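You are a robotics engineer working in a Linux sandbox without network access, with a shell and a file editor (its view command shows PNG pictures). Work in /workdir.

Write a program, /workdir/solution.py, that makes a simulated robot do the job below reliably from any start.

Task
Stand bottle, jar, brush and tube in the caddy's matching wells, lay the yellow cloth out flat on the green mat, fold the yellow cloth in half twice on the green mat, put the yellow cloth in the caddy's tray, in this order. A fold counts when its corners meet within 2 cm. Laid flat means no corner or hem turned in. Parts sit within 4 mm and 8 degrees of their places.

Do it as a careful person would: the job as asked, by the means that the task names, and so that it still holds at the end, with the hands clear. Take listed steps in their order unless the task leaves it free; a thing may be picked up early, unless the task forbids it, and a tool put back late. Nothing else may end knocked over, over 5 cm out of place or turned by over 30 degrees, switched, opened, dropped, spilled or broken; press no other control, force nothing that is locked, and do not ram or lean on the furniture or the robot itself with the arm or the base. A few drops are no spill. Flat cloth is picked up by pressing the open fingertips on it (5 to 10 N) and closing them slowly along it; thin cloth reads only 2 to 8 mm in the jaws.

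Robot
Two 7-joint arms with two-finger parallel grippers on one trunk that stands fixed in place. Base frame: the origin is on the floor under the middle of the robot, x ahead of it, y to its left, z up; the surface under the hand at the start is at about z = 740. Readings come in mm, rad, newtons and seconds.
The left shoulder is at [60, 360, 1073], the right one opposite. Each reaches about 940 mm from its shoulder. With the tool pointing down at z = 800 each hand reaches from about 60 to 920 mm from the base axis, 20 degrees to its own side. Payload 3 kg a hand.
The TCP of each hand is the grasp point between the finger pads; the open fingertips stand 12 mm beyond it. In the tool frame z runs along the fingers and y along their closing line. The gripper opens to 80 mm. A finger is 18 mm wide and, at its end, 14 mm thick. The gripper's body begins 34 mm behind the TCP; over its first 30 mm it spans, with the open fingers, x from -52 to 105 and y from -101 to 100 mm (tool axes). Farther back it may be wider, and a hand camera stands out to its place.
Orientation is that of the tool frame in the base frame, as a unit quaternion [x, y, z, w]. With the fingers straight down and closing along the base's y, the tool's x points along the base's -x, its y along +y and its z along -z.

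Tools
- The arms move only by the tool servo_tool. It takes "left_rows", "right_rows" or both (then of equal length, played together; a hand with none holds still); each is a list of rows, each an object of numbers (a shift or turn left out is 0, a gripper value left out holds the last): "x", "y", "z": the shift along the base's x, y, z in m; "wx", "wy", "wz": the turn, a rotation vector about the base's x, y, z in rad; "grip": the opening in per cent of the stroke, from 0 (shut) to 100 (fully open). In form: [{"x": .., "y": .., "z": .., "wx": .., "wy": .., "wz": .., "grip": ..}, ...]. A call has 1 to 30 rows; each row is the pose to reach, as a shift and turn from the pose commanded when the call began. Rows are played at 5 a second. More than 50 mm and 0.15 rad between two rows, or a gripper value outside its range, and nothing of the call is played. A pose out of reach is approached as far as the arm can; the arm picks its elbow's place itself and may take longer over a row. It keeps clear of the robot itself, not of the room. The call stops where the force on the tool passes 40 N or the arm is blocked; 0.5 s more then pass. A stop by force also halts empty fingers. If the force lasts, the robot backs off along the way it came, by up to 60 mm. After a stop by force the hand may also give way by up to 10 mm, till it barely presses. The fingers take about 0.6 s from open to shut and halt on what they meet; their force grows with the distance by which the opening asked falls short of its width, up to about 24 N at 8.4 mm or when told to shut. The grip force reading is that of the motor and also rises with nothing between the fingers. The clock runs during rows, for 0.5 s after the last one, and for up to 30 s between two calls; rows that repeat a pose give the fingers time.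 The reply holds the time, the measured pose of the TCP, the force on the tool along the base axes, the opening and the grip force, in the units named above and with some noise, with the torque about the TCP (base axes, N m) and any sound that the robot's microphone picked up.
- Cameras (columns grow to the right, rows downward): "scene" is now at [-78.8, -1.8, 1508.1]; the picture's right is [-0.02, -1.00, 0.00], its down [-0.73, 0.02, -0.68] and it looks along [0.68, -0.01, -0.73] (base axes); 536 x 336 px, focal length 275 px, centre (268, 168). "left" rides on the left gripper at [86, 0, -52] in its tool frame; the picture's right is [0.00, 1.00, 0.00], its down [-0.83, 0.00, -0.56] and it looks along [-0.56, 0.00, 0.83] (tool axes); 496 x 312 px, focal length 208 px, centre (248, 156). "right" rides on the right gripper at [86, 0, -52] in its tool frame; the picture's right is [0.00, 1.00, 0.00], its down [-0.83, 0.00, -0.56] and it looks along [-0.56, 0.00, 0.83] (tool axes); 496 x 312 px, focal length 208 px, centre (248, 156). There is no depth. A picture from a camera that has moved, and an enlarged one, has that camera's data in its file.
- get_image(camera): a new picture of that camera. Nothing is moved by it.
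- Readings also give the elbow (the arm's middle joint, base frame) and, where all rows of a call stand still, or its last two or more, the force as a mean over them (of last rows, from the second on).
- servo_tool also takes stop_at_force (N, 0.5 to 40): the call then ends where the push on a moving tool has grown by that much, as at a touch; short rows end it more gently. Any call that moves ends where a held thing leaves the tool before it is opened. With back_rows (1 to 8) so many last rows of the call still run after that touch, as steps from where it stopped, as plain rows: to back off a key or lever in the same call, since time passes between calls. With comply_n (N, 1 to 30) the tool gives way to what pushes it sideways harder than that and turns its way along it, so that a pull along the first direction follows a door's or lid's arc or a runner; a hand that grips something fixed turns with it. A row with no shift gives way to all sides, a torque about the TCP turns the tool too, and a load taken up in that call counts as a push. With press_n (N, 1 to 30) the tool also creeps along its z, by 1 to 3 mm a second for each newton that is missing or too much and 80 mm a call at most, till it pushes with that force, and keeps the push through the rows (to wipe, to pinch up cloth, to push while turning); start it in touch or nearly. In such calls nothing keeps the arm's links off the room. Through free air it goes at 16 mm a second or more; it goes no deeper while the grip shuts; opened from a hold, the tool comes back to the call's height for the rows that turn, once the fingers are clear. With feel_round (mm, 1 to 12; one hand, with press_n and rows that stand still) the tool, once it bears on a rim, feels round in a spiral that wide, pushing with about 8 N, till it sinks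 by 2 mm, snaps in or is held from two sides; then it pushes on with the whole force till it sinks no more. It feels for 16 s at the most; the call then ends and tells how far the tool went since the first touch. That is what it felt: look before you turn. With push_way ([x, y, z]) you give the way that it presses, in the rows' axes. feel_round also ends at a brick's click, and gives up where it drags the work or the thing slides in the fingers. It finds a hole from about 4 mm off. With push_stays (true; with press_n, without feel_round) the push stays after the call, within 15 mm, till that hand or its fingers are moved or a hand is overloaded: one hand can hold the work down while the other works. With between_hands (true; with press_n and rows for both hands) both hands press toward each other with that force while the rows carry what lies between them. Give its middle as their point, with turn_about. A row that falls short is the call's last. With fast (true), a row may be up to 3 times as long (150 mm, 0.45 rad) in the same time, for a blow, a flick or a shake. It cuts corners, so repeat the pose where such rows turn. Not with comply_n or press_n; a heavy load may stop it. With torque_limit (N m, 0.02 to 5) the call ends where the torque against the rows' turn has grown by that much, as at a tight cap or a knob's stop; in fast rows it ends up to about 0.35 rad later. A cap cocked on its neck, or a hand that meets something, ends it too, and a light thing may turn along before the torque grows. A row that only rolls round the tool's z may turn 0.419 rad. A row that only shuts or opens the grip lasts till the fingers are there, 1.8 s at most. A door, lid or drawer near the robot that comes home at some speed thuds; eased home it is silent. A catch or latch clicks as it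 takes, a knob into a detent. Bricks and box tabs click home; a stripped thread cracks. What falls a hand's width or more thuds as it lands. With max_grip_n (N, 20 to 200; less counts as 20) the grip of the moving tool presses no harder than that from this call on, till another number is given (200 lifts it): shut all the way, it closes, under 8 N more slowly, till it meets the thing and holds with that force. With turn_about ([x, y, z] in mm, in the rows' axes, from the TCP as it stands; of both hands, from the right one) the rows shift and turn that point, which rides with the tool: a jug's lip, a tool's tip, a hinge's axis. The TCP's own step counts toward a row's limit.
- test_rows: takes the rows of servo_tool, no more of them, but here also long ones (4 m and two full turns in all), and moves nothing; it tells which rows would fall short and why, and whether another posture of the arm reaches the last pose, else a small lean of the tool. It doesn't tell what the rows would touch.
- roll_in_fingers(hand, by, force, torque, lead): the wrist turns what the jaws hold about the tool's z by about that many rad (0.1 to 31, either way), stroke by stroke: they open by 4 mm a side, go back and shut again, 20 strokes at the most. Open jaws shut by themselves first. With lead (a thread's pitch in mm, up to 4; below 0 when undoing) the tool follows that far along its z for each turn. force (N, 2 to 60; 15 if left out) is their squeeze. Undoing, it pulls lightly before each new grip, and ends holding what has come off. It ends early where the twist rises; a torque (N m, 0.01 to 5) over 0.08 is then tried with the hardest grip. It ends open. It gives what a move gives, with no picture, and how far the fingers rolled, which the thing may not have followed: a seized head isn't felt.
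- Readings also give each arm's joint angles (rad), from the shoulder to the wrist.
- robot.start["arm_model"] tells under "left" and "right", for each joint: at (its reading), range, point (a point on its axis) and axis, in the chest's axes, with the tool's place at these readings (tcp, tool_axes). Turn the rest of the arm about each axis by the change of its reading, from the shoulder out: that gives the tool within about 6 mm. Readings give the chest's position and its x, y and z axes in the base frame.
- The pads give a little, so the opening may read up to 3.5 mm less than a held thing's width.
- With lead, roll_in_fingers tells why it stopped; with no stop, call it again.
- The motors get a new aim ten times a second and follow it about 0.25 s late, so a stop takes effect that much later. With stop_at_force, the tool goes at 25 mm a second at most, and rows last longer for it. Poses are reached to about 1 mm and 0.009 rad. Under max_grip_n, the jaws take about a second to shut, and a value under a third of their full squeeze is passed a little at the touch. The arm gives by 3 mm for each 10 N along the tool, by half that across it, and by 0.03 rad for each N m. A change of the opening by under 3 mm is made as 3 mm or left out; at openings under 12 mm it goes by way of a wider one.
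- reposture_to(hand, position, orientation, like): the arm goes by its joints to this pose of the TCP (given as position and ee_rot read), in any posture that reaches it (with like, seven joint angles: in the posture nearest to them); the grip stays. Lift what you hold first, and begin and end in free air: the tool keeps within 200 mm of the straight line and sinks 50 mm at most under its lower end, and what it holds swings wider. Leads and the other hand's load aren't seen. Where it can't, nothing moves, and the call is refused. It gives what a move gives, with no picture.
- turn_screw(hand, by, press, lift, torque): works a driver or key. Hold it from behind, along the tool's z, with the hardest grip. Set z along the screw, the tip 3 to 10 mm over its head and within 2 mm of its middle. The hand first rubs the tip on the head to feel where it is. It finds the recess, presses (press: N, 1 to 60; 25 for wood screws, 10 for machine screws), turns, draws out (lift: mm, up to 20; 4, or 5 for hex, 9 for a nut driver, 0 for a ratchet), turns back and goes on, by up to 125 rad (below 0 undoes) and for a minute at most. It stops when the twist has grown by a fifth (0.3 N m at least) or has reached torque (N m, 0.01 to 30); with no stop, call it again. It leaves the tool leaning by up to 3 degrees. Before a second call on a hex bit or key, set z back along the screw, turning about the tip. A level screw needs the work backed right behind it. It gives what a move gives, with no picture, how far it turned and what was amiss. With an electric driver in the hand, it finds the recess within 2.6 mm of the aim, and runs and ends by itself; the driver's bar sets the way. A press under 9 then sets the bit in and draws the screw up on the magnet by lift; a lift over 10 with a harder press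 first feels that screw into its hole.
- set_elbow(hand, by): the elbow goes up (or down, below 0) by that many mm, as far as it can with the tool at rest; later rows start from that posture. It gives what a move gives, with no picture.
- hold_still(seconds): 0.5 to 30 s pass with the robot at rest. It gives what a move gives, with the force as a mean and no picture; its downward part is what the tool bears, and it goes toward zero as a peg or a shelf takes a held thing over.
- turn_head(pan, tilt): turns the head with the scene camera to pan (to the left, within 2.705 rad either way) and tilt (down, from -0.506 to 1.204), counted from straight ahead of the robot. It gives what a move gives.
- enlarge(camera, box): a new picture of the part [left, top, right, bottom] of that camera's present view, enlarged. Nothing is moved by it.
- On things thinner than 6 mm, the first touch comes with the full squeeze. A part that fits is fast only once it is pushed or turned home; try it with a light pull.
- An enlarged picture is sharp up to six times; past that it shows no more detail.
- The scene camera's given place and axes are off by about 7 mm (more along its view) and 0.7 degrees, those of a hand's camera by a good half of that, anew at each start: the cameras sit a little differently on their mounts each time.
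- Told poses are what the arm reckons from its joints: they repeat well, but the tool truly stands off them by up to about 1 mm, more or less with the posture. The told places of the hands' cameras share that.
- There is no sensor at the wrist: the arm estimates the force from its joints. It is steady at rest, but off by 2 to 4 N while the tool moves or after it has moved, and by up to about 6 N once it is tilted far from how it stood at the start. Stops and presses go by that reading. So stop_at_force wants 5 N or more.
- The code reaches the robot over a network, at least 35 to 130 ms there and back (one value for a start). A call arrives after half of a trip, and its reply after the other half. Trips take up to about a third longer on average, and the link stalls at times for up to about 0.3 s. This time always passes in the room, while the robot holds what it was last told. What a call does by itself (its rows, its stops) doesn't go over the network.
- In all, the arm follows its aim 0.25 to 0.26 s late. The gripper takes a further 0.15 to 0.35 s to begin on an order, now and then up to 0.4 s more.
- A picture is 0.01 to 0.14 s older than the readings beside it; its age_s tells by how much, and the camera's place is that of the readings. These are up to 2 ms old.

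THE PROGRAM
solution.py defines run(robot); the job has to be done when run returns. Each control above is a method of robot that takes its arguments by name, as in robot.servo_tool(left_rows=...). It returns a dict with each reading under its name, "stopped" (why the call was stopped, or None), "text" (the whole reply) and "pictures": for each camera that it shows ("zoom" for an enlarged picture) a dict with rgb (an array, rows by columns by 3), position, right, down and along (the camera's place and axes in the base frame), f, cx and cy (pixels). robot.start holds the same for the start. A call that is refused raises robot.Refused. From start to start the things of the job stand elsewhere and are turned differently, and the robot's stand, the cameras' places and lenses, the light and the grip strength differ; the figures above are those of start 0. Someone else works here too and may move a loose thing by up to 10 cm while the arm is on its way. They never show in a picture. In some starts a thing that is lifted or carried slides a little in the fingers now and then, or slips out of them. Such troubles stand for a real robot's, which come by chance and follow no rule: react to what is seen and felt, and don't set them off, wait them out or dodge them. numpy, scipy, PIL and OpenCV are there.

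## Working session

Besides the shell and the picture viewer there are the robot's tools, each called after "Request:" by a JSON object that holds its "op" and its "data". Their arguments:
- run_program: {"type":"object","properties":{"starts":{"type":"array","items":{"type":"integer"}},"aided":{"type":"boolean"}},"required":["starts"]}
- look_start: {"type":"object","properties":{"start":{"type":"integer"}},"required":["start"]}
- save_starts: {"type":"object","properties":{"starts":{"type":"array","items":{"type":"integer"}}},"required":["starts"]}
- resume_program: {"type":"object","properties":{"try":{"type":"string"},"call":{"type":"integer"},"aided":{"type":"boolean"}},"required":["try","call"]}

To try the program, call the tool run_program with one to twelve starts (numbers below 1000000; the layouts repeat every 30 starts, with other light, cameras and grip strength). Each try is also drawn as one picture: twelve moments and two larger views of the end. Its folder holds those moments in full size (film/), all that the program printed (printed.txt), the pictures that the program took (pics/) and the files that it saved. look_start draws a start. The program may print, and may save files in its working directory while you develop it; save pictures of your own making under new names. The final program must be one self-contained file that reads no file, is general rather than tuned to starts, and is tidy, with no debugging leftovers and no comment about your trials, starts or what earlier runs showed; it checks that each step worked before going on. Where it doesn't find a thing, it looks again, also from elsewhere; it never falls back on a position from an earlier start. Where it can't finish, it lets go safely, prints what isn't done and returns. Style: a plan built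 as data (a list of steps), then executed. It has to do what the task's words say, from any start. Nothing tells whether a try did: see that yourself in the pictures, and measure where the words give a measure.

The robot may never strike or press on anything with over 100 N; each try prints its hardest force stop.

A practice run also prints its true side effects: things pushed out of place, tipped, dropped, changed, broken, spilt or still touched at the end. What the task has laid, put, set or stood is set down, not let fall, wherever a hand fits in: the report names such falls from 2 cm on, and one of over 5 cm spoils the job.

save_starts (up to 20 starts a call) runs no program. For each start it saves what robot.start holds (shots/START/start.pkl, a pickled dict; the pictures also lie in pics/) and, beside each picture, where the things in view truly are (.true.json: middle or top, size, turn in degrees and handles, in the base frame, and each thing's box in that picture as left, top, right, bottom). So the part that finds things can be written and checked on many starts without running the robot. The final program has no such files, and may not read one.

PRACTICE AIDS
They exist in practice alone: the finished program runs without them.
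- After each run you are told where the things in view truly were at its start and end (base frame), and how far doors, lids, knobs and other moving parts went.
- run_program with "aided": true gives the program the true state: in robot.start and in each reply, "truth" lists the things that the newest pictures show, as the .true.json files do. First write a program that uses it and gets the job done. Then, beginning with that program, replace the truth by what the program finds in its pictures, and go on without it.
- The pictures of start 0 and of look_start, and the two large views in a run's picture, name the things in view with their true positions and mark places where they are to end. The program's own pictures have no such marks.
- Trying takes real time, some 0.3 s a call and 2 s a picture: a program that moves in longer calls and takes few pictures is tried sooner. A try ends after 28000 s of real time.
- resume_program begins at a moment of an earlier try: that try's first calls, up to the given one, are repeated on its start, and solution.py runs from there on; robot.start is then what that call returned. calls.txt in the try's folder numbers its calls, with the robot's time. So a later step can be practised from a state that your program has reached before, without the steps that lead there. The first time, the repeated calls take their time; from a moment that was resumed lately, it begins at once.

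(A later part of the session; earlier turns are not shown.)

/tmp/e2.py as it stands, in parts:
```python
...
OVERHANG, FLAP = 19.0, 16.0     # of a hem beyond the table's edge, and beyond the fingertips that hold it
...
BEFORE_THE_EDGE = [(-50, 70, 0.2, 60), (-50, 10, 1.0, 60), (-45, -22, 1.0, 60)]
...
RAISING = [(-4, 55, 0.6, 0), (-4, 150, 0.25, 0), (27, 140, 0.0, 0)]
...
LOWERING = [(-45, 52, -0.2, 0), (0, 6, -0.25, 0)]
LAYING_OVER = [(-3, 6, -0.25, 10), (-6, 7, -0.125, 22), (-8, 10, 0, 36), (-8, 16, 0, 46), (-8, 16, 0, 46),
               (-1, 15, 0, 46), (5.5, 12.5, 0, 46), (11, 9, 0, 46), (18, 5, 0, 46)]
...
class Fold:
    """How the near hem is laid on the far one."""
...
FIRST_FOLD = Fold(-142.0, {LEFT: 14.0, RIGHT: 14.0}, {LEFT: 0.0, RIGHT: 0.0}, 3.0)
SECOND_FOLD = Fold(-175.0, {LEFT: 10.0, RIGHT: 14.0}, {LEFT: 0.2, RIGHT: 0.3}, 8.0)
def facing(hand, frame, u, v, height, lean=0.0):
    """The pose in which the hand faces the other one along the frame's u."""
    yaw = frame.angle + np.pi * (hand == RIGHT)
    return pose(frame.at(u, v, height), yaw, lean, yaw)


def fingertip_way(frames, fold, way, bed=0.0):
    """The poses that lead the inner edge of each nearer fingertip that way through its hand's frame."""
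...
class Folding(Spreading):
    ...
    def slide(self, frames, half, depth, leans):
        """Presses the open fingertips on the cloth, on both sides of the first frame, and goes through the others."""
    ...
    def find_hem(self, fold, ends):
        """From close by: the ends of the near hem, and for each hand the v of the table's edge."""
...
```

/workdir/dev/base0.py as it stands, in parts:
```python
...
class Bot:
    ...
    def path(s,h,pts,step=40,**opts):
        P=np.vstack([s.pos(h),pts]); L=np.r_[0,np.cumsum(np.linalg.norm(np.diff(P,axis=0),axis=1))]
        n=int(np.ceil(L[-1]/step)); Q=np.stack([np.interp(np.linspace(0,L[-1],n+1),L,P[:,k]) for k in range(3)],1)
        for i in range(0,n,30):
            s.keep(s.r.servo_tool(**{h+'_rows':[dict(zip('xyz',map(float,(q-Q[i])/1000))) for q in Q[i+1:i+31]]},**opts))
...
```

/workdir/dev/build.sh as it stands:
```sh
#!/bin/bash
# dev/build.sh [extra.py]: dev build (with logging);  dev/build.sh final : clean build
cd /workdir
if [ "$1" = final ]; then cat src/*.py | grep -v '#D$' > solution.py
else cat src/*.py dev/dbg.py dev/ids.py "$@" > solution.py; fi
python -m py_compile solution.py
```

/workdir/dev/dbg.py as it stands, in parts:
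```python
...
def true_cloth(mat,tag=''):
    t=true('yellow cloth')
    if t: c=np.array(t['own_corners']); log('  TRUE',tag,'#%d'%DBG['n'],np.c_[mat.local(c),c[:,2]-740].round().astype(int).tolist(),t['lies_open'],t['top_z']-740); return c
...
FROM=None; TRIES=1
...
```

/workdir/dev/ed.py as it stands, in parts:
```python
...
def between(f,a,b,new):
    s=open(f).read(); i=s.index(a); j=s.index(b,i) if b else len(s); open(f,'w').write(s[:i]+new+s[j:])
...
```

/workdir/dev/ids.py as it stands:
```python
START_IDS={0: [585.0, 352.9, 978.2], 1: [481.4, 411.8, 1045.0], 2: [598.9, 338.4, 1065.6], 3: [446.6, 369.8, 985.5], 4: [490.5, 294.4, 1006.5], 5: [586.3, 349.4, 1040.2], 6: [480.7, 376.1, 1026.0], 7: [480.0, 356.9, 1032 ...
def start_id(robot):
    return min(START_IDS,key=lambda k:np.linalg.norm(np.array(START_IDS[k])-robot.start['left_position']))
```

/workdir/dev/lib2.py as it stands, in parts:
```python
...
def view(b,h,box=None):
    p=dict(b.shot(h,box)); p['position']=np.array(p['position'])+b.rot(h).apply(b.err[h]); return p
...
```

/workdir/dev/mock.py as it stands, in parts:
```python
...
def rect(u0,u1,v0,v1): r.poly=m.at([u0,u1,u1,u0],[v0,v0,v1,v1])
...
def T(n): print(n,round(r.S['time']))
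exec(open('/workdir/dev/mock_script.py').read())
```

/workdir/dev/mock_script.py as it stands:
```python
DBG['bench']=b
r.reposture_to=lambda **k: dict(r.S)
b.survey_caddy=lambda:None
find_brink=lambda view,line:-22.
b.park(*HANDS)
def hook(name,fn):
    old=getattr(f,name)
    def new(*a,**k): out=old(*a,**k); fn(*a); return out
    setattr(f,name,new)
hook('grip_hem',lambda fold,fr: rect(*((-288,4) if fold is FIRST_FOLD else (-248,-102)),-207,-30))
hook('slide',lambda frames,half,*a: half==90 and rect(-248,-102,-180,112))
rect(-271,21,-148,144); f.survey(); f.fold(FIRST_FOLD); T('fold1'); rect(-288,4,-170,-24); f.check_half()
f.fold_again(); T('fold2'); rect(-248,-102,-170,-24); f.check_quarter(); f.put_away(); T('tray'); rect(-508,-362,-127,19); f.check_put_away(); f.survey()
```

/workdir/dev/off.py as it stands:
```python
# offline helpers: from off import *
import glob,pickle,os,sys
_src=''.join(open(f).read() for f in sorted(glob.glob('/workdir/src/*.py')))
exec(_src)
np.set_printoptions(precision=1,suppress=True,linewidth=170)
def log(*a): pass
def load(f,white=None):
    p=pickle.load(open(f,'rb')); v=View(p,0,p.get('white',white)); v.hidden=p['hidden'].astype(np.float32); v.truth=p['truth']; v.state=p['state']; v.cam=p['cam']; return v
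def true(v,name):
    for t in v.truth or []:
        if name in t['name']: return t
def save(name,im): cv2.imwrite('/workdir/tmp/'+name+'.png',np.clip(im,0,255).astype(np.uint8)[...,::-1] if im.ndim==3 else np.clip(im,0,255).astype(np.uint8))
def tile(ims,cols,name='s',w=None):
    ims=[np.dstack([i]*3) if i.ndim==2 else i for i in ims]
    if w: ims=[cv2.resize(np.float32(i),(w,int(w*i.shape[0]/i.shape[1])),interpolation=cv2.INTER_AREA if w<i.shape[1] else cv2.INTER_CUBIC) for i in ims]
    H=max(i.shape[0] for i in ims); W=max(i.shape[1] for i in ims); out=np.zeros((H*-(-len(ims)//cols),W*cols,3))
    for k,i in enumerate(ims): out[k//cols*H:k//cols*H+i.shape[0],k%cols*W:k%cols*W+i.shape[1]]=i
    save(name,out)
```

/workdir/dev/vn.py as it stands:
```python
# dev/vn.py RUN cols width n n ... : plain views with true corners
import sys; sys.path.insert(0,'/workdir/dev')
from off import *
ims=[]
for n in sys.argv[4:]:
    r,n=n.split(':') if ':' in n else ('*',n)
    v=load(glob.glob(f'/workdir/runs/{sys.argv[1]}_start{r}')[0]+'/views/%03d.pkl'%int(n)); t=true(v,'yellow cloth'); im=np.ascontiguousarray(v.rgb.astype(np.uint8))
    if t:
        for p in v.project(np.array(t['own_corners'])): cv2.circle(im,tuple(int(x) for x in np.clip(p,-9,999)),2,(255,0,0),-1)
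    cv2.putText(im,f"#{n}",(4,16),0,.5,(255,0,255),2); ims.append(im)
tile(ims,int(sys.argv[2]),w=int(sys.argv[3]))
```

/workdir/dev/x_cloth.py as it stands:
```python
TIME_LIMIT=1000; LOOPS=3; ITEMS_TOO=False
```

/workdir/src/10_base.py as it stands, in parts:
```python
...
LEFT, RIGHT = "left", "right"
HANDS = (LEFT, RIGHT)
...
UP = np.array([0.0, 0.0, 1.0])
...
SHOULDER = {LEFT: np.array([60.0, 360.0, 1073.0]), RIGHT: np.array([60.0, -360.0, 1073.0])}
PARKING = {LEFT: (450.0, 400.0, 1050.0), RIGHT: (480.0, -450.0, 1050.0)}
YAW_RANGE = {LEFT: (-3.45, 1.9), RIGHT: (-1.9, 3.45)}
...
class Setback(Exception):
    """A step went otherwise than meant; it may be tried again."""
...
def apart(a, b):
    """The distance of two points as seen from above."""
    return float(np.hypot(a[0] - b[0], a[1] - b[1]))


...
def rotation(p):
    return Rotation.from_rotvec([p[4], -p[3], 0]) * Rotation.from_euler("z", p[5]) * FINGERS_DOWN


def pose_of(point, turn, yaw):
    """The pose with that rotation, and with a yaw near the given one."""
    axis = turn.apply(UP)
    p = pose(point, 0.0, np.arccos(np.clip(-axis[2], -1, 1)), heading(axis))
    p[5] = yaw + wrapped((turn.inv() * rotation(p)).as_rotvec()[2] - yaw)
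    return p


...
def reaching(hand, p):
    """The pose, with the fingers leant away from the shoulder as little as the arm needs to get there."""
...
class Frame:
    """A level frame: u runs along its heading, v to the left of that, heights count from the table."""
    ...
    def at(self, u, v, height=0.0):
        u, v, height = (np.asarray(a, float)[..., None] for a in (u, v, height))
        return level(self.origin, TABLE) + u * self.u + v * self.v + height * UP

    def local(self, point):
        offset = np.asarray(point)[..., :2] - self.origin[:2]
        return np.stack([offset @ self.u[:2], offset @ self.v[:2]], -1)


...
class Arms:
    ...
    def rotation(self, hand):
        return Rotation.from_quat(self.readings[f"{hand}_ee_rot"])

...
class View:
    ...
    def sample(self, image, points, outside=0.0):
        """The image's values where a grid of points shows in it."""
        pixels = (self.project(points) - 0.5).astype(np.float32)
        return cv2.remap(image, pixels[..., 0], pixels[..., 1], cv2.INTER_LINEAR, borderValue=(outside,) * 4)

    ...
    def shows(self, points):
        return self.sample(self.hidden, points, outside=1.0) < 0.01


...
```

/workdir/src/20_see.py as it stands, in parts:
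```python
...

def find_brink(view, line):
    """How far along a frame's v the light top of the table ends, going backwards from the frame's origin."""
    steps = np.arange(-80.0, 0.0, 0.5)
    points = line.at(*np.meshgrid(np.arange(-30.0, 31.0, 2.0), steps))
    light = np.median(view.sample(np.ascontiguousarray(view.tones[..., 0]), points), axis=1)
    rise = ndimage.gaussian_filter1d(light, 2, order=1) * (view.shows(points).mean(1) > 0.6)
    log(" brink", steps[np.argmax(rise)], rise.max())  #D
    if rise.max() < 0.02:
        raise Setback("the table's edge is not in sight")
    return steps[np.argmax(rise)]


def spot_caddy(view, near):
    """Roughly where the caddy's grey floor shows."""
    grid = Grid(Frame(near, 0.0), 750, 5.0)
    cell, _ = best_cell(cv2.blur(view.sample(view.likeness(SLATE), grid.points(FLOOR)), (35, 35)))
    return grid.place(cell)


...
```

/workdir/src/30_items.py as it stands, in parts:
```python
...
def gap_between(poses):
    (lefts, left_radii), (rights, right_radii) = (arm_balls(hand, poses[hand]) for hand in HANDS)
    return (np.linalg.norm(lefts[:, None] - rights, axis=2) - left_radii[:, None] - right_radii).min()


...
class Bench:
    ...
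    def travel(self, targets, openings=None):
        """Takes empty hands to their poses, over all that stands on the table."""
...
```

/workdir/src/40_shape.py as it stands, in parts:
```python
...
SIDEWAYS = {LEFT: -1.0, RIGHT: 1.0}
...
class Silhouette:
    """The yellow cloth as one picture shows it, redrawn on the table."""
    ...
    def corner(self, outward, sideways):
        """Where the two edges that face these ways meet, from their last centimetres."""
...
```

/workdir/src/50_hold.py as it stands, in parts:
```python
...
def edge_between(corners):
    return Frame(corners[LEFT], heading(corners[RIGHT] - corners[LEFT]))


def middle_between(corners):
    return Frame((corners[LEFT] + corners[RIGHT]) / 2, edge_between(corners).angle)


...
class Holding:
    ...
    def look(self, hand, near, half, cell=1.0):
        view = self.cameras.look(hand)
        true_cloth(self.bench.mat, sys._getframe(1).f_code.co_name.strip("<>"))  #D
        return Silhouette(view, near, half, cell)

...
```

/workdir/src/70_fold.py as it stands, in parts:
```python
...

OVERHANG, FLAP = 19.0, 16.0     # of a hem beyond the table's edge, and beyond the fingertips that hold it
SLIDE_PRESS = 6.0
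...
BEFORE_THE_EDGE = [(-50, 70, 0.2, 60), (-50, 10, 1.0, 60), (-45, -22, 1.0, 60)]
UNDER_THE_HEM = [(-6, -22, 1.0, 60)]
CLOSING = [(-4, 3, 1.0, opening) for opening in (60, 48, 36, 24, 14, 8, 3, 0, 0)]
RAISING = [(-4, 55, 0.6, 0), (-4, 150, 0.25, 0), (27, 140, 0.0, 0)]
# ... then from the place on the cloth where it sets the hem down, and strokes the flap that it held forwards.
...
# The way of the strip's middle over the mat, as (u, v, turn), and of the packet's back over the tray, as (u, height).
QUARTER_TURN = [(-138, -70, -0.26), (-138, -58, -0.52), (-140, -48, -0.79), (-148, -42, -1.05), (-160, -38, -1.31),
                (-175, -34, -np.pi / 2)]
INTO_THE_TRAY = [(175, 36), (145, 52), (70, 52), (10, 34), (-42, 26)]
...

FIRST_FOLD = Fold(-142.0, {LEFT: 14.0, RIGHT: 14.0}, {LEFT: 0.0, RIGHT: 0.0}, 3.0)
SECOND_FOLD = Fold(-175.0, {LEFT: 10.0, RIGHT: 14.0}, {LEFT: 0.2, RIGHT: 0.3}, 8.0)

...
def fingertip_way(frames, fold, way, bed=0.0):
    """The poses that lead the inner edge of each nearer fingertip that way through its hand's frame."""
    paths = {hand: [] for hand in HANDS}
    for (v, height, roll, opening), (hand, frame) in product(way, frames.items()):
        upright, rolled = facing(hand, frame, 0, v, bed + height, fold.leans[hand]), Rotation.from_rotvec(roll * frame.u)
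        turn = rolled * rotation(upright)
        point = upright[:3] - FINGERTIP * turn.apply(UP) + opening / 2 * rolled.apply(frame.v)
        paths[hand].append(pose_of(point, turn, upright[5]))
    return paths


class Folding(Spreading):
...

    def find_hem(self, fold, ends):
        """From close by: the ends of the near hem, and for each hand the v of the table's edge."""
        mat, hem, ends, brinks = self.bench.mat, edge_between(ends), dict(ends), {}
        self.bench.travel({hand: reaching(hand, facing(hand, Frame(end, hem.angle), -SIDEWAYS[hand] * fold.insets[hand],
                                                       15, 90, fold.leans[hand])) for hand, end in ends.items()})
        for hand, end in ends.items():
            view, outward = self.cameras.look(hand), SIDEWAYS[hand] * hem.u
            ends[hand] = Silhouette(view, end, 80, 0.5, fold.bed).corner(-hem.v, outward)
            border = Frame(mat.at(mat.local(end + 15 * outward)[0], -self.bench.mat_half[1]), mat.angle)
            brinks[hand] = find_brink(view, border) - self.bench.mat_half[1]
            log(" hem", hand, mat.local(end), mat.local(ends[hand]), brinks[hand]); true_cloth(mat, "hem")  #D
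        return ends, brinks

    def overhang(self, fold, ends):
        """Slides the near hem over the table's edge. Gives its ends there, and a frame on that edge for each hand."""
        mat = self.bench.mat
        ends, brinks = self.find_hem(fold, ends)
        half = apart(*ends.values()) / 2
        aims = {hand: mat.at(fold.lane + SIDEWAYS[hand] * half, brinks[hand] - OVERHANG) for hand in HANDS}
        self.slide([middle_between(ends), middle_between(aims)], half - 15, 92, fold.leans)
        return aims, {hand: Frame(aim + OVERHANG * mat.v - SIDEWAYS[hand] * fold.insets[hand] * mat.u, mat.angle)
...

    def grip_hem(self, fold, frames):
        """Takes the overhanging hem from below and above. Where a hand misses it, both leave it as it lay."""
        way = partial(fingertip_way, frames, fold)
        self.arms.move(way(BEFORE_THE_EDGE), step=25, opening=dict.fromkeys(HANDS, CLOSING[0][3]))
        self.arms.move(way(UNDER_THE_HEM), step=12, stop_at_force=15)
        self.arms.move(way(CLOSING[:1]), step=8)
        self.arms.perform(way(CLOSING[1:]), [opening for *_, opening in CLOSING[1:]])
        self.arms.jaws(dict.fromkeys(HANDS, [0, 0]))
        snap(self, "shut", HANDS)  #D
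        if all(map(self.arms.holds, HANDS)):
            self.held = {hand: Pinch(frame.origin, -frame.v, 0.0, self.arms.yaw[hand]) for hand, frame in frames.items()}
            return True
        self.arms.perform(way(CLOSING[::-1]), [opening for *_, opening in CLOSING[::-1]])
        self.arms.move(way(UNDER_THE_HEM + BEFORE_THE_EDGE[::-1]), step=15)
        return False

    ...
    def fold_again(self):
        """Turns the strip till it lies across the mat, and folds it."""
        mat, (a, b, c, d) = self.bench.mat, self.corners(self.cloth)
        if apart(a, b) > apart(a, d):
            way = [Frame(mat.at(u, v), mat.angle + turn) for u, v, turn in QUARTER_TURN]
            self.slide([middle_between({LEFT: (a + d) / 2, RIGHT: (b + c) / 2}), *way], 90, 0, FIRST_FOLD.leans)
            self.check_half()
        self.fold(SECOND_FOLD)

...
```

```bash
cd /workdir && cat > /tmp/t.py <<'EOF'
import sys; sys.path.insert(0,'/workdir/dev')
from off import *
def margin(hand,p):
    axis = rotation(p).apply(UP); arm = p[:3] - 207 * axis - SHOULDER[hand]; along = arm @ axis
    return 719-np.hypot(np.linalg.norm(arm - along * axis) - 88, along)
for d in ((0,0),(0,70),(-35,106)):
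  m=Frame(np.array([827,-191.])+d,-np.pi/4)
  for name,fold,half in (('f1',FIRST_FOLD,146),('f1',replace(FIRST_FOLD,lane=-148,leans={LEFT:0,RIGHT:-.12}),146),('f2',SECOND_FOLD,73),('f2',replace(SECOND_FOLD,lane=-160),73)):
    fr={h:Frame(m.at(fold.lane+SIDEWAYS[h]*(half-fold.insets[h]),-207),m.angle) for h in HANDS}; fr2={h:Frame(f.at(0,170),f.angle) for h,f in fr.items()}
    a=fingertip_way(fr,fold,BEFORE_THE_EDGE+RAISING); b=fingertip_way(fr2,fold,LOWERING+LAYING_OVER[-1:],fold.bed)
    print(d,name,fold.lane,*[[round(margin(h,p)) for p in a[h]+b[h]] for h in HANDS],[round(gap_between({LEFT:l,RIGHT:r})) for l,r in zip(a[LEFT]+b[LEFT],a[RIGHT]+b[RIGHT])])
EOF
python /tmp/t.py
```

```text
(0, 0) f1 -142.0 [137, 71, 65, 117, 138, 148, 136, 118, 121] [235, 279, 263, 258, 233, 172, 56, 4, 16] [25, 20, 21, 28, 28, 36, 51, 55, 58]
(0, 0) f1 -148 [143, 76, 70, 123, 144, 154, 142, 124, 127] [255, 293, 276, 274, 254, 192, 74, 21, 31] [9, -1, 0, 12, 13, 17, 27, 32, 35]
(0, 0) f2 -175.0 [142, 80, 73, 123, 146, 154, 140, 122, 124] [264, 317, 300, 292, 261, 196, 77, 24, 36] [17, 13, 14, 18, 19, 23, 33, 36, 36]
(0, 0) f2 -160 [127, 67, 60, 109, 131, 139, 126, 107, 109] [254, 306, 290, 282, 251, 187, 69, 17, 29] [15, 11, 12, 16, 17, 21, 31, 35, 36]
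(0, 70) f1 -142.0 [193, 134, 126, 177, 194, 197, 174, 150, 154] [232, 283, 266, 258, 230, 163, 39, -15, -3] [46, 41, 41, 47, 48, 51, 61, 65, 68]
(0, 70) f1 -148 [199, 139, 132, 183, 200, 203, 179, 156, 160] [249, 293, 274, 271, 248, 180, 54, -1, 10] [22, 19, 20, 23, 24, 28, 38, 42, 45]
(0, 70) f2 -175.0 [197, 142, 134, 182, 201, 204, 178, 154, 157] [257, 319, 301, 288, 254, 184, 57, 2, 15] [29, 25, 26, 29, 30, 34, 36, 36, 36]
(0, 70) f2 -160 [182, 128, 120, 167, 186, 189, 164, 141, 143] [248, 310, 292, 279, 246, 176, 51, -4, 8] [27, 23, 24, 27, 28, 32, 36, 36, 36]
(-35, 106) f1 -142.0 [243, 179, 171, 225, 244, 248, 221, 196, 201] [261, 313, 294, 287, 259, 189, 61, 5, 17] [52, 50, 50, 53, 54, 57, 66, 71, 74]
(-35, 106) f1 -148 [249, 184, 176, 231, 250, 254, 227, 202, 206] [277, 319, 299, 298, 275, 205, 74, 18, 29] [28, 26, 26, 29, 30, 34, 44, 48, 51]
(-35, 106) f2 -175.0 [247, 187, 179, 230, 251, 254, 226, 200, 203] [284, 346, 327, 315, 281, 208, 77, 21, 33] [36, 33, 33, 36, 36, 36, 36, 36, 36]
(-35, 106) f2 -160 [232, 174, 165, 216, 237, 239, 212, 187, 189] [276, 338, 320, 307, 274, 201, 71, 15, 28] [34, 31, 31, 34, 36, 36, 36, 36, 36]
```

```bash
cd /workdir && cat > /tmp/e.py <<'EOF'
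import sys; sys.path.insert(0,'/workdir/dev'); from ed import *
sub(G,'paths[hand].append(pose_of(point, turn, upright[5]))','paths[hand].append(reaching(hand, pose_of(point, turn, upright[5])))')
sub(G,'Fold(-142.0','Fold(-147.0'); sub(G,'Fold(-175.0','Fold(-160.0'); sub(G,'(-148, -42, -1.05), (-160, -38, -1.31),\n                (-175, -34,','(-145, -42, -1.05), (-152, -38, -1.31),\n                (-160, -34,')
sub(G,'*way], 90, 0, FIRST_FOLD.leans)','*way],\n                       98, 0, dict.fromkeys(HANDS, 0.12))')
sub('/workdir/dev/mock_script.py','half==90 and rect(-248,-102','half==98 and rect(-233,-87'); sub('/workdir/dev/mock_script.py','-248,-102','-233,-87',0); sub('/workdir/dev/mock_script.py','-288,4','-293,-1',0)
EOF
python /tmp/e.py; dev/build.sh dev/x_cloth.py && for d in "0 0" "0 70" "-35 35" "-35 106" "-70 70"; do echo "== $d"; python dev/mock.py $d 2>&1 | tail -12; done
```

```text
== 0 0
fold1 37
  ! ['<module>', 'fold_again', 'fold', 'overhang', 'new', 'slide', 'move'] gap 22 room 4 []
  ! ['<module>', 'fold_again', 'fold', 'overhang', 'new', 'slide', 'shift', 'move'] gap 22 room 4 []
fold2 96
tray 129
== 0 70
fold1 38
  ! ['<module>', 'fold_again', 'fold', 'overhang', 'new', 'slide', 'move'] gap 32 room 4 []
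  ! ['<module>', 'fold_again', 'fold', 'overhang', 'new', 'slide', 'shift', 'move'] gap 32 room 4 []
fold2 97
tray 129
== -35 35
fold1 37
  ! ['<module>', 'fold_again', 'fold', 'overhang', 'new', 'slide', 'move'] gap 28 room 4 []
  ! ['<module>', 'fold_again', 'fold', 'overhang', 'new', 'slide', 'shift', 'move'] gap 28 room 4 []
fold2 96
tray 129
== -35 106
fold1 38
  ! ['<module>', 'fold_again', 'fold', 'overhang', 'new', 'slide', 'move'] gap 32 room 4 []
  ! ['<module>', 'fold_again', 'fold', 'overhang', 'new', 'slide', 'shift', 'move'] gap 32 room 4 []
fold2 98
  ! ['<module>', 'put_away', 'wipe_off', 'shift', 'move'] gap 4 room 7 []
tray 130
  ! ['<module>', 'check_put_away', 'park', '_withdraw', 'move'] gap 4 room 47 []
== -70 70
fold1 38
  ! ['<module>', 'fold_again', 'fold', 'overhang', 'new', 'slide', 'move'] gap 32 room 4 []
  ! ['<module>', 'fold_again', 'fold', 'overhang', 'new', 'slide', 'shift', 'move'] gap 32 room 4 []
fold2 97
tray 129
```

```bash
cd /workdir && sed -i 's/PARKING = {LEFT: (450.0, 400.0, 1050.0)/PARKING = {LEFT: (445.0, 420.0, 1050.0)/' src/10_base.py && cat > dev/x_fold.py <<'EOF'
TIME_LIMIT=1000; FROM='fold the cloth in half'
EOF
dev/build.sh dev/x_fold.py
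```

```text
(no output)
```

Request:
{"op": "resume_program", "data": {"try": "045_start4", "call": 100, "aided": true}}

```text
start 4: the program ran to its end; ended at 285 s after 77 calls; force stops 0; side effects: none; picture: runs/053_start4/film.png
truly, at the start (base frame, mm): alcohol bottle middle [477.0, 152.0, 788.0], turned -45.0 degrees; flux jar middle [481.0, 7.0, 765.0], turned -45.0 degrees; dusting brush middle [407.0, 74.0, 783.0], turned -45.0 degrees; swab tube middle [548.0, 81.0, 778.0], turned -45.0 degrees; yellow cloth middle [819.0, -204.0, 758.0], its own corners [[892.0, -138.0, 741.0], [866.0, -225.0, 741.0], [788.0, -258.0, 744.0], [729.0, -131.0, 741.0]], 21% lying open; green mat top [827.0, -191.0, 740.0], turned -45.0 degrees; caddy's tray top [481.0, 78.0, 744.0], turned -45.0 degrees; cleaning caddy middle [506.0, 103.0, 751.0], turned -45.0 degrees
truly, at the end (base frame, mm): alcohol bottle middle [477.0, 152.0, 788.0], turned -45.0 degrees; flux jar middle [481.0, 7.0, 765.0], turned -45.0 degrees; dusting brush middle [407.0, 74.0, 783.0], turned -45.0 degrees; swab tube middle [548.0, 81.0, 778.0], turned -47.0 degrees; yellow cloth middle [690.0, -100.0, 743.0], its own corners [[848.0, -48.0, 745.0], [840.0, -49.0, 746.0], [631.0, -251.0, 747.0], [639.0, -255.0, 741.0]], 51% lying open; green mat top [827.0, -191.0, 740.0], turned -45.0 degrees; caddy's tray top [481.0, 78.0, 744.0], turned -45.0 degrees; cleaning caddy middle [506.0, 103.0, 751.0], turned -45.0 degrees
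Not done: fold the cloth in half again
```

```bash
cd /workdir && cut -c1-220 runs/053_start4/log.txt
```

```text
VARIANT 1 {}
error right [6.4, -1.7, -4.1] [37.5, 38.6]
mat [828.5, -190.5, 740.0] -45.0 [309.0, 183.8]
error left [-1.5, 0.3, 2.6] [40.0, 39.0]
caddy -32.4 -24.14 5.5 0.64
 unwound left 181.6 [-1.0, -0.9, 1.5, 2.3, 1.0, 1.2, 0.5]
 unwound left 187.0 [0.3, -0.1, 0.2, 2.5, 0.0, 0.8, -0.4]
caddy 0.25 -0.05 5.5 0.66
 fills bottle 0.04 {'centre': [477.0, 152.0, 788.0], 'tilt': 0, 'yaw': -45.0}
 found bottle [478.0, 153.5, 788.9] 1 -160 0.29 up [477.6, 153.2, 744.1] 1.0 {'centre': [477.0, 152.0, 788.0], 'tilt': 0, 'yaw': -45.0}
 fills jar 0.16 {'centre': [481.0, 7.0, 765.0], 'tilt': 0, 'yaw': -45.0}
 found jar [482.4, 4.4, 761.9] 11 94 0.42 up [481.8, 7.2, 744.1] 0.9 {'centre': [481.0, 7.0, 765.0], 'tilt': 0, 'yaw': -45.0}
 fills brush 0.06 {'centre': [407.0, 74.0, 783.0], 'tilt': 0, 'yaw': -45.0}
 found brush [405.5, 73.6, 782.7] 0 -31 0.61 up [405.5, 73.4, 743.8] 1.0 {'centre': [407.0, 74.0, 783.0], 'tilt': 0, 'yaw': -45.0}
 fills tube 0.18 {'centre': [548.0, 81.0, 778.0], 'tilt': 0, 'yaw': -45.0}
 found tube [549.4, 81.9, 777.7] 3 117 0.28 up [549.0, 82.2, 743.6] 0.98 {'centre': [548.0, 81.0, 778.0], 'tilt': 0, 'yaw': -45.0}
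DONE 189.8 find the mat, the caddy and the items
mat [827.5, -191.1, 740.0] -45.21 [309.1, 183.3]
 unwound right 204.4 [0.2, 0.1, 0.0, 1.9, -0.0, 1.1, -0.5]
  TRUE survey #11 [[-282, 121, 7], [-269, -164, 7], [20, -156, 2], [5, 131, 1]] 0.96 12.0
 shape [[-262.0, -163.0], [20.0, -159.0], [8.0, 136.0], [-285.0, 127.0]] sides [283.0, 296.0, 294.0, 291.0] stray 9 gaps [1.0, 5.0, 7.0, 2.0] trueoff [6.0, 3.0, 7.0, 7.0] meet [285.0, 287.0, 287.0, 289.0, 402.0, 409.0] a
DONE 204.4 find the cloth
 brink -21.5 0.05
 hem left [-262.4, -163.4] [-269.1, -166.7] -204.76
  TRUE hem #12 [[-282, 121, 7], [-269, -164, 7], [20, -156, 2], [5, 131, 1]] 0.96 12.0
 brink -20.5 0.07
 hem right [20.2, -158.9] [21.9, -157.9] -203.76
  TRUE hem #13 [[-282, 121, 7], [-269, -164, 7], [20, -156, 2], [5, 131, 1]] 0.96 12.0
 slid [13.8, 13.9] [[0.5, 0.5, 6.8], [2.7, 0.2, 8.4]]
  TRUE slid #14 [[-296, 66, 6], [-289, -223, 1], [-4, -220, 2], [-6, 66, 1]] 0.98 9.0
 snap slid #14 217.5 w 80.0 80.0 g 0.1 0.0
  TRUE shut #16 [[-296, 66, 7], [-287, -221, 11], [-2, -220, 11], [-6, 66, 1]] 0.98 11.0
 snap shut #15 227.7 w 2.1 2.5 g 23.0 5.4
 far left [-295.9, -19.1]
  TRUE apex #17 [[-291, -22, 7], [-287, -178, 154], [-3, -178, 153], [-5, -22, 1]] 0.58 154.0
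 far right [-2.7, -21.4]
  TRUE apex #18 [[-291, -22, 7], [-287, -178, 154], [-3, -177, 153], [-5, -22, 1]] 0.58 154.0
  TRUE down #20 [[-292, -13, 6], [-289, -33, 24], [-5, -34, 24], [-7, -12, 1]] 0.51 24.0
 snap down #19 236.4 w 2.1 2.5 g 23.1 5.1
  TRUE folded #22 [[-297, -11, 4], [-291, -16, 6], [-4, -8, 8], [-6, 0, 1]] 0.51 17.0
 snap folded #21 242.0 w 46.4 46.2 g 0.0 0.0
  TRUE survey #24 [[-297, -11, 4], [-291, -16, 6], [-4, -8, 8], [-6, 0, 1]] 0.51 17.0
 shape [[-294.0, -156.0], [6.0, -148.0], [-1.0, 1.0], [-298.0, -10.0]] sides [300.0, 149.0, 297.0, 146.0] stray 4 gaps [0.0, 4.0, 5.0, 0.0] trueoff [139.0, 140.0, 6.0, 2.0] meet [8.0, 11.0, 285.0, 287.0, 291.0, 293.0] ar
DONE 248.6 fold the cloth in half
 slid [22.5, 15.3] [[-2.7, 1.4, 10.4], [1.4, -2.4, 6.7]]
  TRUE slid #25 [[-87, 115, 5], [-92, 109, 6], [-96, -182, 7], [-87, -179, 1]] 0.51 18.0
 snap slid #25 262.2 w 80.0 80.0 g 0.1 0.1
  TRUE survey #27 [[-87, 115, 5], [-92, 109, 6], [-96, -182, 7], [-87, -179, 1]] 0.51 18.0
 shape [[-236.0, -180.0], [-88.0, -182.0], [-87.0, 117.0], [-231.0, 118.0]] sides [148.0, 299.0, 144.0, 299.0] stray 6 gaps [2.0, 5.0, 0.0, 2.0] trueoff [140.0, 4.0, 1.0, 140.0] meet [8.0, 11.0, 288.0, 291.0, 294.0, 297.
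 brink -16.5 0.0
SETBACK 274.8 fold the cloth in half : the table's edge is not in sight ['fold_again', 'fold', 'overhang']
  TRUE survey #30 [[-87, 115, 5], [-92, 109, 6], [-96, -182, 7], [-87, -179, 1]] 0.51 18.0
 shape [[-236.0, -180.0], [-88.0, -182.0], [-87.0, 117.0], [-231.0, 119.0]] sides [148.0, 299.0, 144.0, 299.0] stray 5 gaps [2.0, 5.0, 1.0, 2.0] trueoff [140.0, 3.0, 2.0, 139.0] meet [8.0, 11.0, 288.0, 291.0, 294.0, 297.
SETBACK 282.5 fold the cloth in half : the sides of the cloth measure 144, 148, 299, 299 mm ['check_quarter', 'expect']
```

```bash
cd /workdir && python dev/vn.py 053 3 500 12 13 28 19 20 22
```

```text
(no output)
```

View /workdir/tmp/s.png

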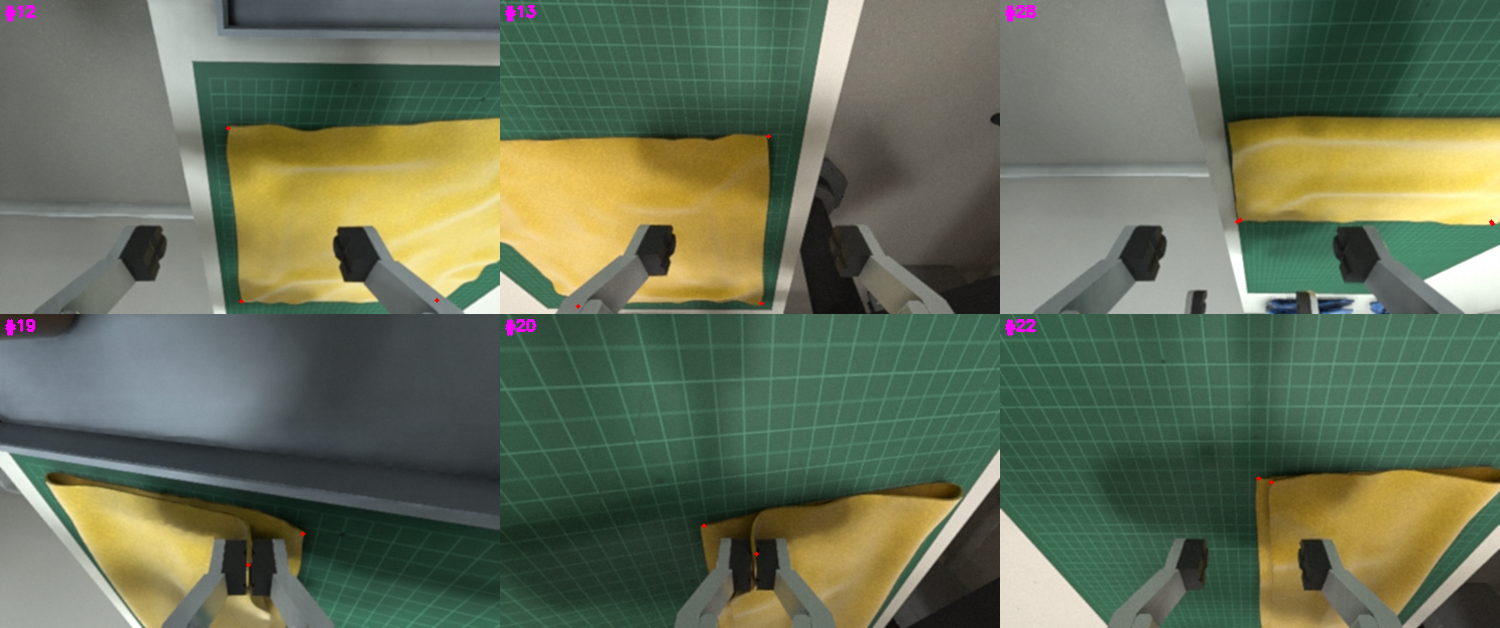

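```bash
cd /workdir && cat > /tmp/e.py <<'EOF'
import sys; sys.path.insert(0,'/workdir/dev'); from ed import *
between(S,'def find_brink','def spot_caddy','''def find_brink(view, border):
    """The v at which the light top of the table ends, short of a frame on the mat's near border."""
    steps = np.arange(-80.0, -4.0, 0.5)
    points = border.at(*np.meshgrid(np.arange(-150.0, 151.0, 2.0), steps))
    tones = view.sample(view.tones, points)
    is_bare = view.shows(points) & (tones[..., 1] - tones[..., 2] < 0.3)
    rises = ndimage.gaussian_filter(tones[..., 0], 2, order=(1, 0)) * ndimage.binary_erosion(is_bare, np.ones((15, 9)))
    rise = np.clip(rises, -0.05, 0.05).mean(1)
    log(" brink", steps[np.argmax(rise)], rise.max() * 1000, 1000 * rise[np.abs(steps - steps[np.argmax(rise)]) > 4].max())  #D
    if rise.max() < 0.002:
        raise Setback("the table's edge is not in sight")
    return steps[np.argmax(rise)]


''')
sub(G,'border = Frame(mat.at(mat.local(end + 15 * outward)[0], -self.bench.mat_half[1]), mat.angle)','border = Frame(mat.at(mat.local(end)[0], -self.bench.mat_half[1]), mat.angle)')
EOF
python /tmp/e.py; cat > /tmp/t.py <<'EOF'
import sys; sys.path.insert(0,'/workdir/dev')
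from off import *
import off; off.log=lambda *a:print(*[round(x,1) if not isinstance(x,str) else x for x in a],end=' ')
mat=Frame(np.array([827,-191.]),-np.pi/4)
for n in (12,13,28,17,18,10,23):
    v=load(f'/workdir/runs/053_start4/views/%03d.pkl'%n); u=mat.local(v.state[v.cam+'_position'])[0]
    print(n,v.cam,find_brink(v,Frame(mat.at(u,-185),mat.angle))-185)
EOF
python /tmp/t.py
```

```text
 brink -18.0 20.5 0.4 12 left -203.0
 brink -19.0 38.7 0.6 13 right -204.0
 brink -20.0 1.0 0.6 Traceback (most recent call last):
  File "/tmp/t.py", line 7, in <module>
    print(n,v.cam,find_brink(v,Frame(mat.at(u,-185),mat.angle))-185)
                  ~~~~~~~~~~^^^^^^^^^^^^^^^^^^^^^^^^^^^^^^^^^^^
  File "<string>", line 529, in find_brink
off.Setback: the table's edge is not in sight
```

```bash
cd /workdir && cat > /tmp/t.py <<'EOF'
import sys; sys.path.insert(0,'/workdir/dev')
from off import *
mat=Frame(np.array([827,-191.]),-np.pi/4); ims=[]
for n in (12,13,28):
    v=load(f'/workdir/runs/053_start4/views/%03d.pkl'%n); u=mat.local(v.state[v.cam+'_position'])[0]
    steps = np.arange(-60.0, 10.0, 0.5); P=Frame(mat.at(u,-185),mat.angle).at(*np.meshgrid(np.arange(-150.0, 151.0, 2.0), steps))
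    ims.append(cv2.resize(v.sample(v.rgb,P)*(.5+.5*v.shows(P)[...,None]),None,fx=3,fy=2)[::-1]); print(v.white)
    if n==28: print((100*v.sample(v.tones,P)[60:100:2,60:150:8,0]).round())
tile(ims,3)
EOF
python /tmp/t.py
```

```text
[233. 241. 231.]
[218. 211. 196.]
[233. 241. 231.]
[[-53. -55. -55. -57. -63. -42. -53. -52. -49. -45. -42. -41.]
 [-53. -55. -56. -58. -62. -42. -53. -52. -49. -45. -43. -42.]
 [-53. -55. -56. -58. -62. -42. -53. -51. -49. -45. -43. -42.]
 [-52. -55. -56. -57. -63. -43. -53. -51. -48. -45. -44. -42.]
 [-52. -54. -56. -57. -63. -43. -53. -51. -48. -45. -44. -43.]
 [-53. -54. -56. -57. -64. -44. -53. -51. -49. -45. -44. -42.]
 [-53. -55. -56. -57. -65. -45. -53. -51. -49. -45. -44. -42.]
 [-53. -56. -58. -58. -65. -45. -53. -51. -49. -46. -44. -42.]
 [-52. -55. -58. -58. -64. -45. -53. -51. -49. -46. -43. -42.]
 [-52. -55. -58. -58. -64. -45. -53. -51. -49. -46. -43. -41.]
 [-52. -55. -58. -59. -64. -45. -53. -51. -49. -45. -43. -41.]
 [-53. -57. -59. -59. -65. -45. -54. -52. -49. -46. -44. -42.]
 [-56. -63. -66. -58. -64. -49. -56. -52. -49. -47. -47. -45.]
 [-58. -68. -72. -59. -61. -55. -58. -52. -49. -51. -51. -50.]
 [-59. -69. -73. -61. -59. -60. -59. -54. -51. -54. -56. -57.]
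 [-59. -70. -72. -61. -59. -61. -59. -56. -53. -56. -60. -61.]
 [-59. -70. -72. -61. -59. -61. -58. -56. -53. -58. -61. -63.]
 [-59. -70. -72. -62. -59. -60. -57. -56. -54. -58. -62. -64.]
 [-60. -71. -72. -63. -60. -60. -56. -56. -56. -59. -62. -63.]
 [-60. -72. -72. -63. -61. -60. -56. -57. -57. -60. -62. -62.]]
```

View /workdir/tmp/s.png

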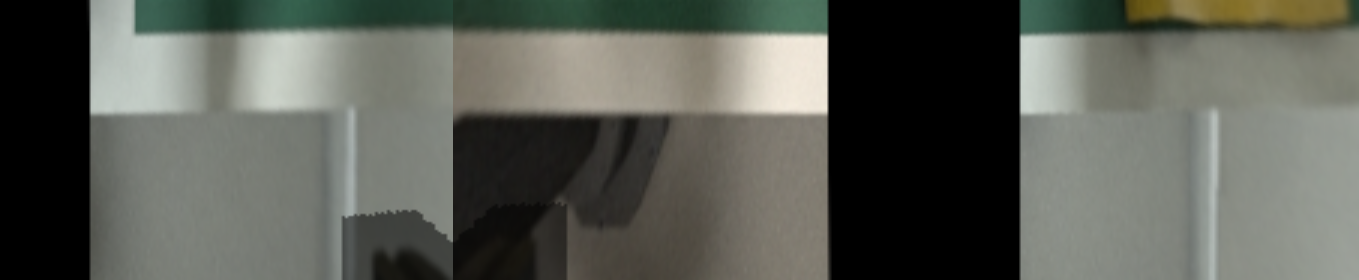

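```bash
cd /workdir && cat > /tmp/e.py <<'EOF'
import sys; sys.path.insert(0,'/workdir/dev'); from ed import *
between(S,'def find_brink','def spot_caddy','''def find_brink(views, mat, mat_half):
    """The v of the table's edge: the clearest line between plain greys that runs before the mat."""
    steps, contrast = np.arange(-80.0, -8.0, 0.5) - mat_half[1], 0
    for view in views:
        points = mat.at(*np.meshgrid(mat.local(view.position)[0] + np.arange(-200.0, 201.0, 2.0), steps))
        tones = view.sample(view.tones, points)
        is_plain = view.shows(points) & (np.abs(tones[..., 1:]).max(2) < 0.25)
        change = np.linalg.norm(ndimage.gaussian_filter(tones, (2, 2, 0), order=(1, 0, 0)), axis=2)
        contrast += (np.minimum(change, 0.08) * ndimage.binary_erosion(is_plain, np.ones((9, 9)), border_value=1)).mean(1)
    log(" brink", steps[np.argmax(contrast)], contrast.max() * 1000, 1000 * contrast[np.abs(steps - steps[np.argmax(contrast)]) > 4].max(), 1000 * np.median(contrast))  #D
    if contrast.max() < 2 * np.median(contrast):
        raise Setback("the table's edge is not in sight")
    return steps[np.argmax(contrast)]


''')
between(G,'    def find_hem','    def grip_hem','''    def find_hem(self, fold, ends):
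        """From close by: the ends of the near hem, and the v of the table's edge."""
        hem = edge_between(ends)
        self.bench.travel({hand: reaching(hand, facing(hand, Frame(end, hem.angle), -SIDEWAYS[hand] * fold.insets[hand],
                                                       15, 90, fold.leans[hand])) for hand, end in ends.items()})
        views = {hand: self.cameras.look(hand) for hand in HANDS}
        ends = {hand: Silhouette(views[hand], end, 80, 0.5, fold.bed).corner(-hem.v, SIDEWAYS[hand] * hem.u)
                for hand, end in ends.items()}
        log(" hem", self.bench.mat.local(list(ends.values()))); true_cloth(self.bench.mat, "hem")  #D
        return ends, find_brink(views.values(), self.bench.mat, self.bench.mat_half)

    def overhang(self, fold, ends):
        """Slides the near hem over the table's edge. Gives its ends there, and a frame on that edge for each hand."""
        ends, brink = self.find_hem(fold, ends)
        edge, half = Frame(self.bench.mat.at(fold.lane, brink), self.bench.mat.angle), apart(*ends.values()) / 2
        self.slide([middle_between(ends), Frame(edge.at(0, -OVERHANG), edge.angle)], half - 15, 92, fold.leans)
        return ({hand: edge.at(SIDEWAYS[hand] * half, -OVERHANG) for hand in HANDS},
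                {hand: Frame(edge.at(SIDEWAYS[hand] * (half - fold.insets[hand]), 0), edge.angle) for hand in HANDS})

''')
sub(G,'OVERHANG, FLAP = 19.0, 16.0','OVERHANG, FLAP = 23.0, 16.0')
sub(G,'UNDER_THE_HEM = [(-6, -22, 1.0, 60)]','UNDER_THE_HEM = [(-7, -22, 1.0, 60)]')
sub(G,'CLOSING = [(-4, 3,','CLOSING = [(-5, 3,'); sub(G,'RAISING = [(-4, 55, 0.6, 0), (-4, 150, 0.25, 0), (27, 140, 0.0, 0)]','RAISING = [(-5, 55, 0.6, 0), (-5, 150, 0.25, 0), (22, 143, 0.0, 0)]')
sub('/workdir/dev/mock_script.py','lambda view,line:-22.','lambda *a:-205.')
EOF
python /tmp/e.py; cat > /tmp/t.py <<'EOF'
import sys; sys.path.insert(0,'/workdir/dev')
from off import *
import off; off.log=lambda *a:print(*[round(x,1) if not isinstance(x,str) else x for x in a],end=' ')
mat=Frame(np.array([827,-191.]),-np.pi/4)
for ns in ([12],[13],[12,13],[28],[17],[18],[10],[23]):
    vs=[load(f'/workdir/runs/053_start4/views/%03d.pkl'%n) for n in ns]
    try: print(ns,find_brink(vs,mat,[310,185]))
    except Setback as e: print(ns,e)
EOF
python /tmp/t.py; dev/build.sh dev/x_cloth.py; python dev/mock.py | tail -4
```

```text
 brink -203.5 21.3 0.6 0.4 [12] -203.5
 brink -203.5 38.5 5.8 1.1 [13] -203.5
 brink -203.5 59.8 6.1 1.6 [12, 13] -203.5
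 brink -203.5 7.4 0.9 0.4 [28] -203.5
 brink -203.5 17.4 1.6 0.6 [17] -203.5
 brink -204.0 31.7 5.8 2.4 [18] -204.0
 brink -205.0 72.5 6.3 2.8 [10] -205.0
 brink -204.5 69.6 9.4 2.6 [23] -204.5
  ! ['<module>', 'fold_again', 'fold', 'overhang', 'new', 'slide', 'move'] gap 22 room 4 []
  ! ['<module>', 'fold_again', 'fold', 'overhang', 'new', 'slide', 'shift', 'move'] gap 22 room 4 []
fold2 96
tray 129
```

```bash
cd /workdir && echo "TIME_LIMIT=1100; LOOPS=3; ITEMS_TOO=True" > dev/x_cloth.py && dev/build.sh dev/x_cloth.py
```

```text
(no output)
```

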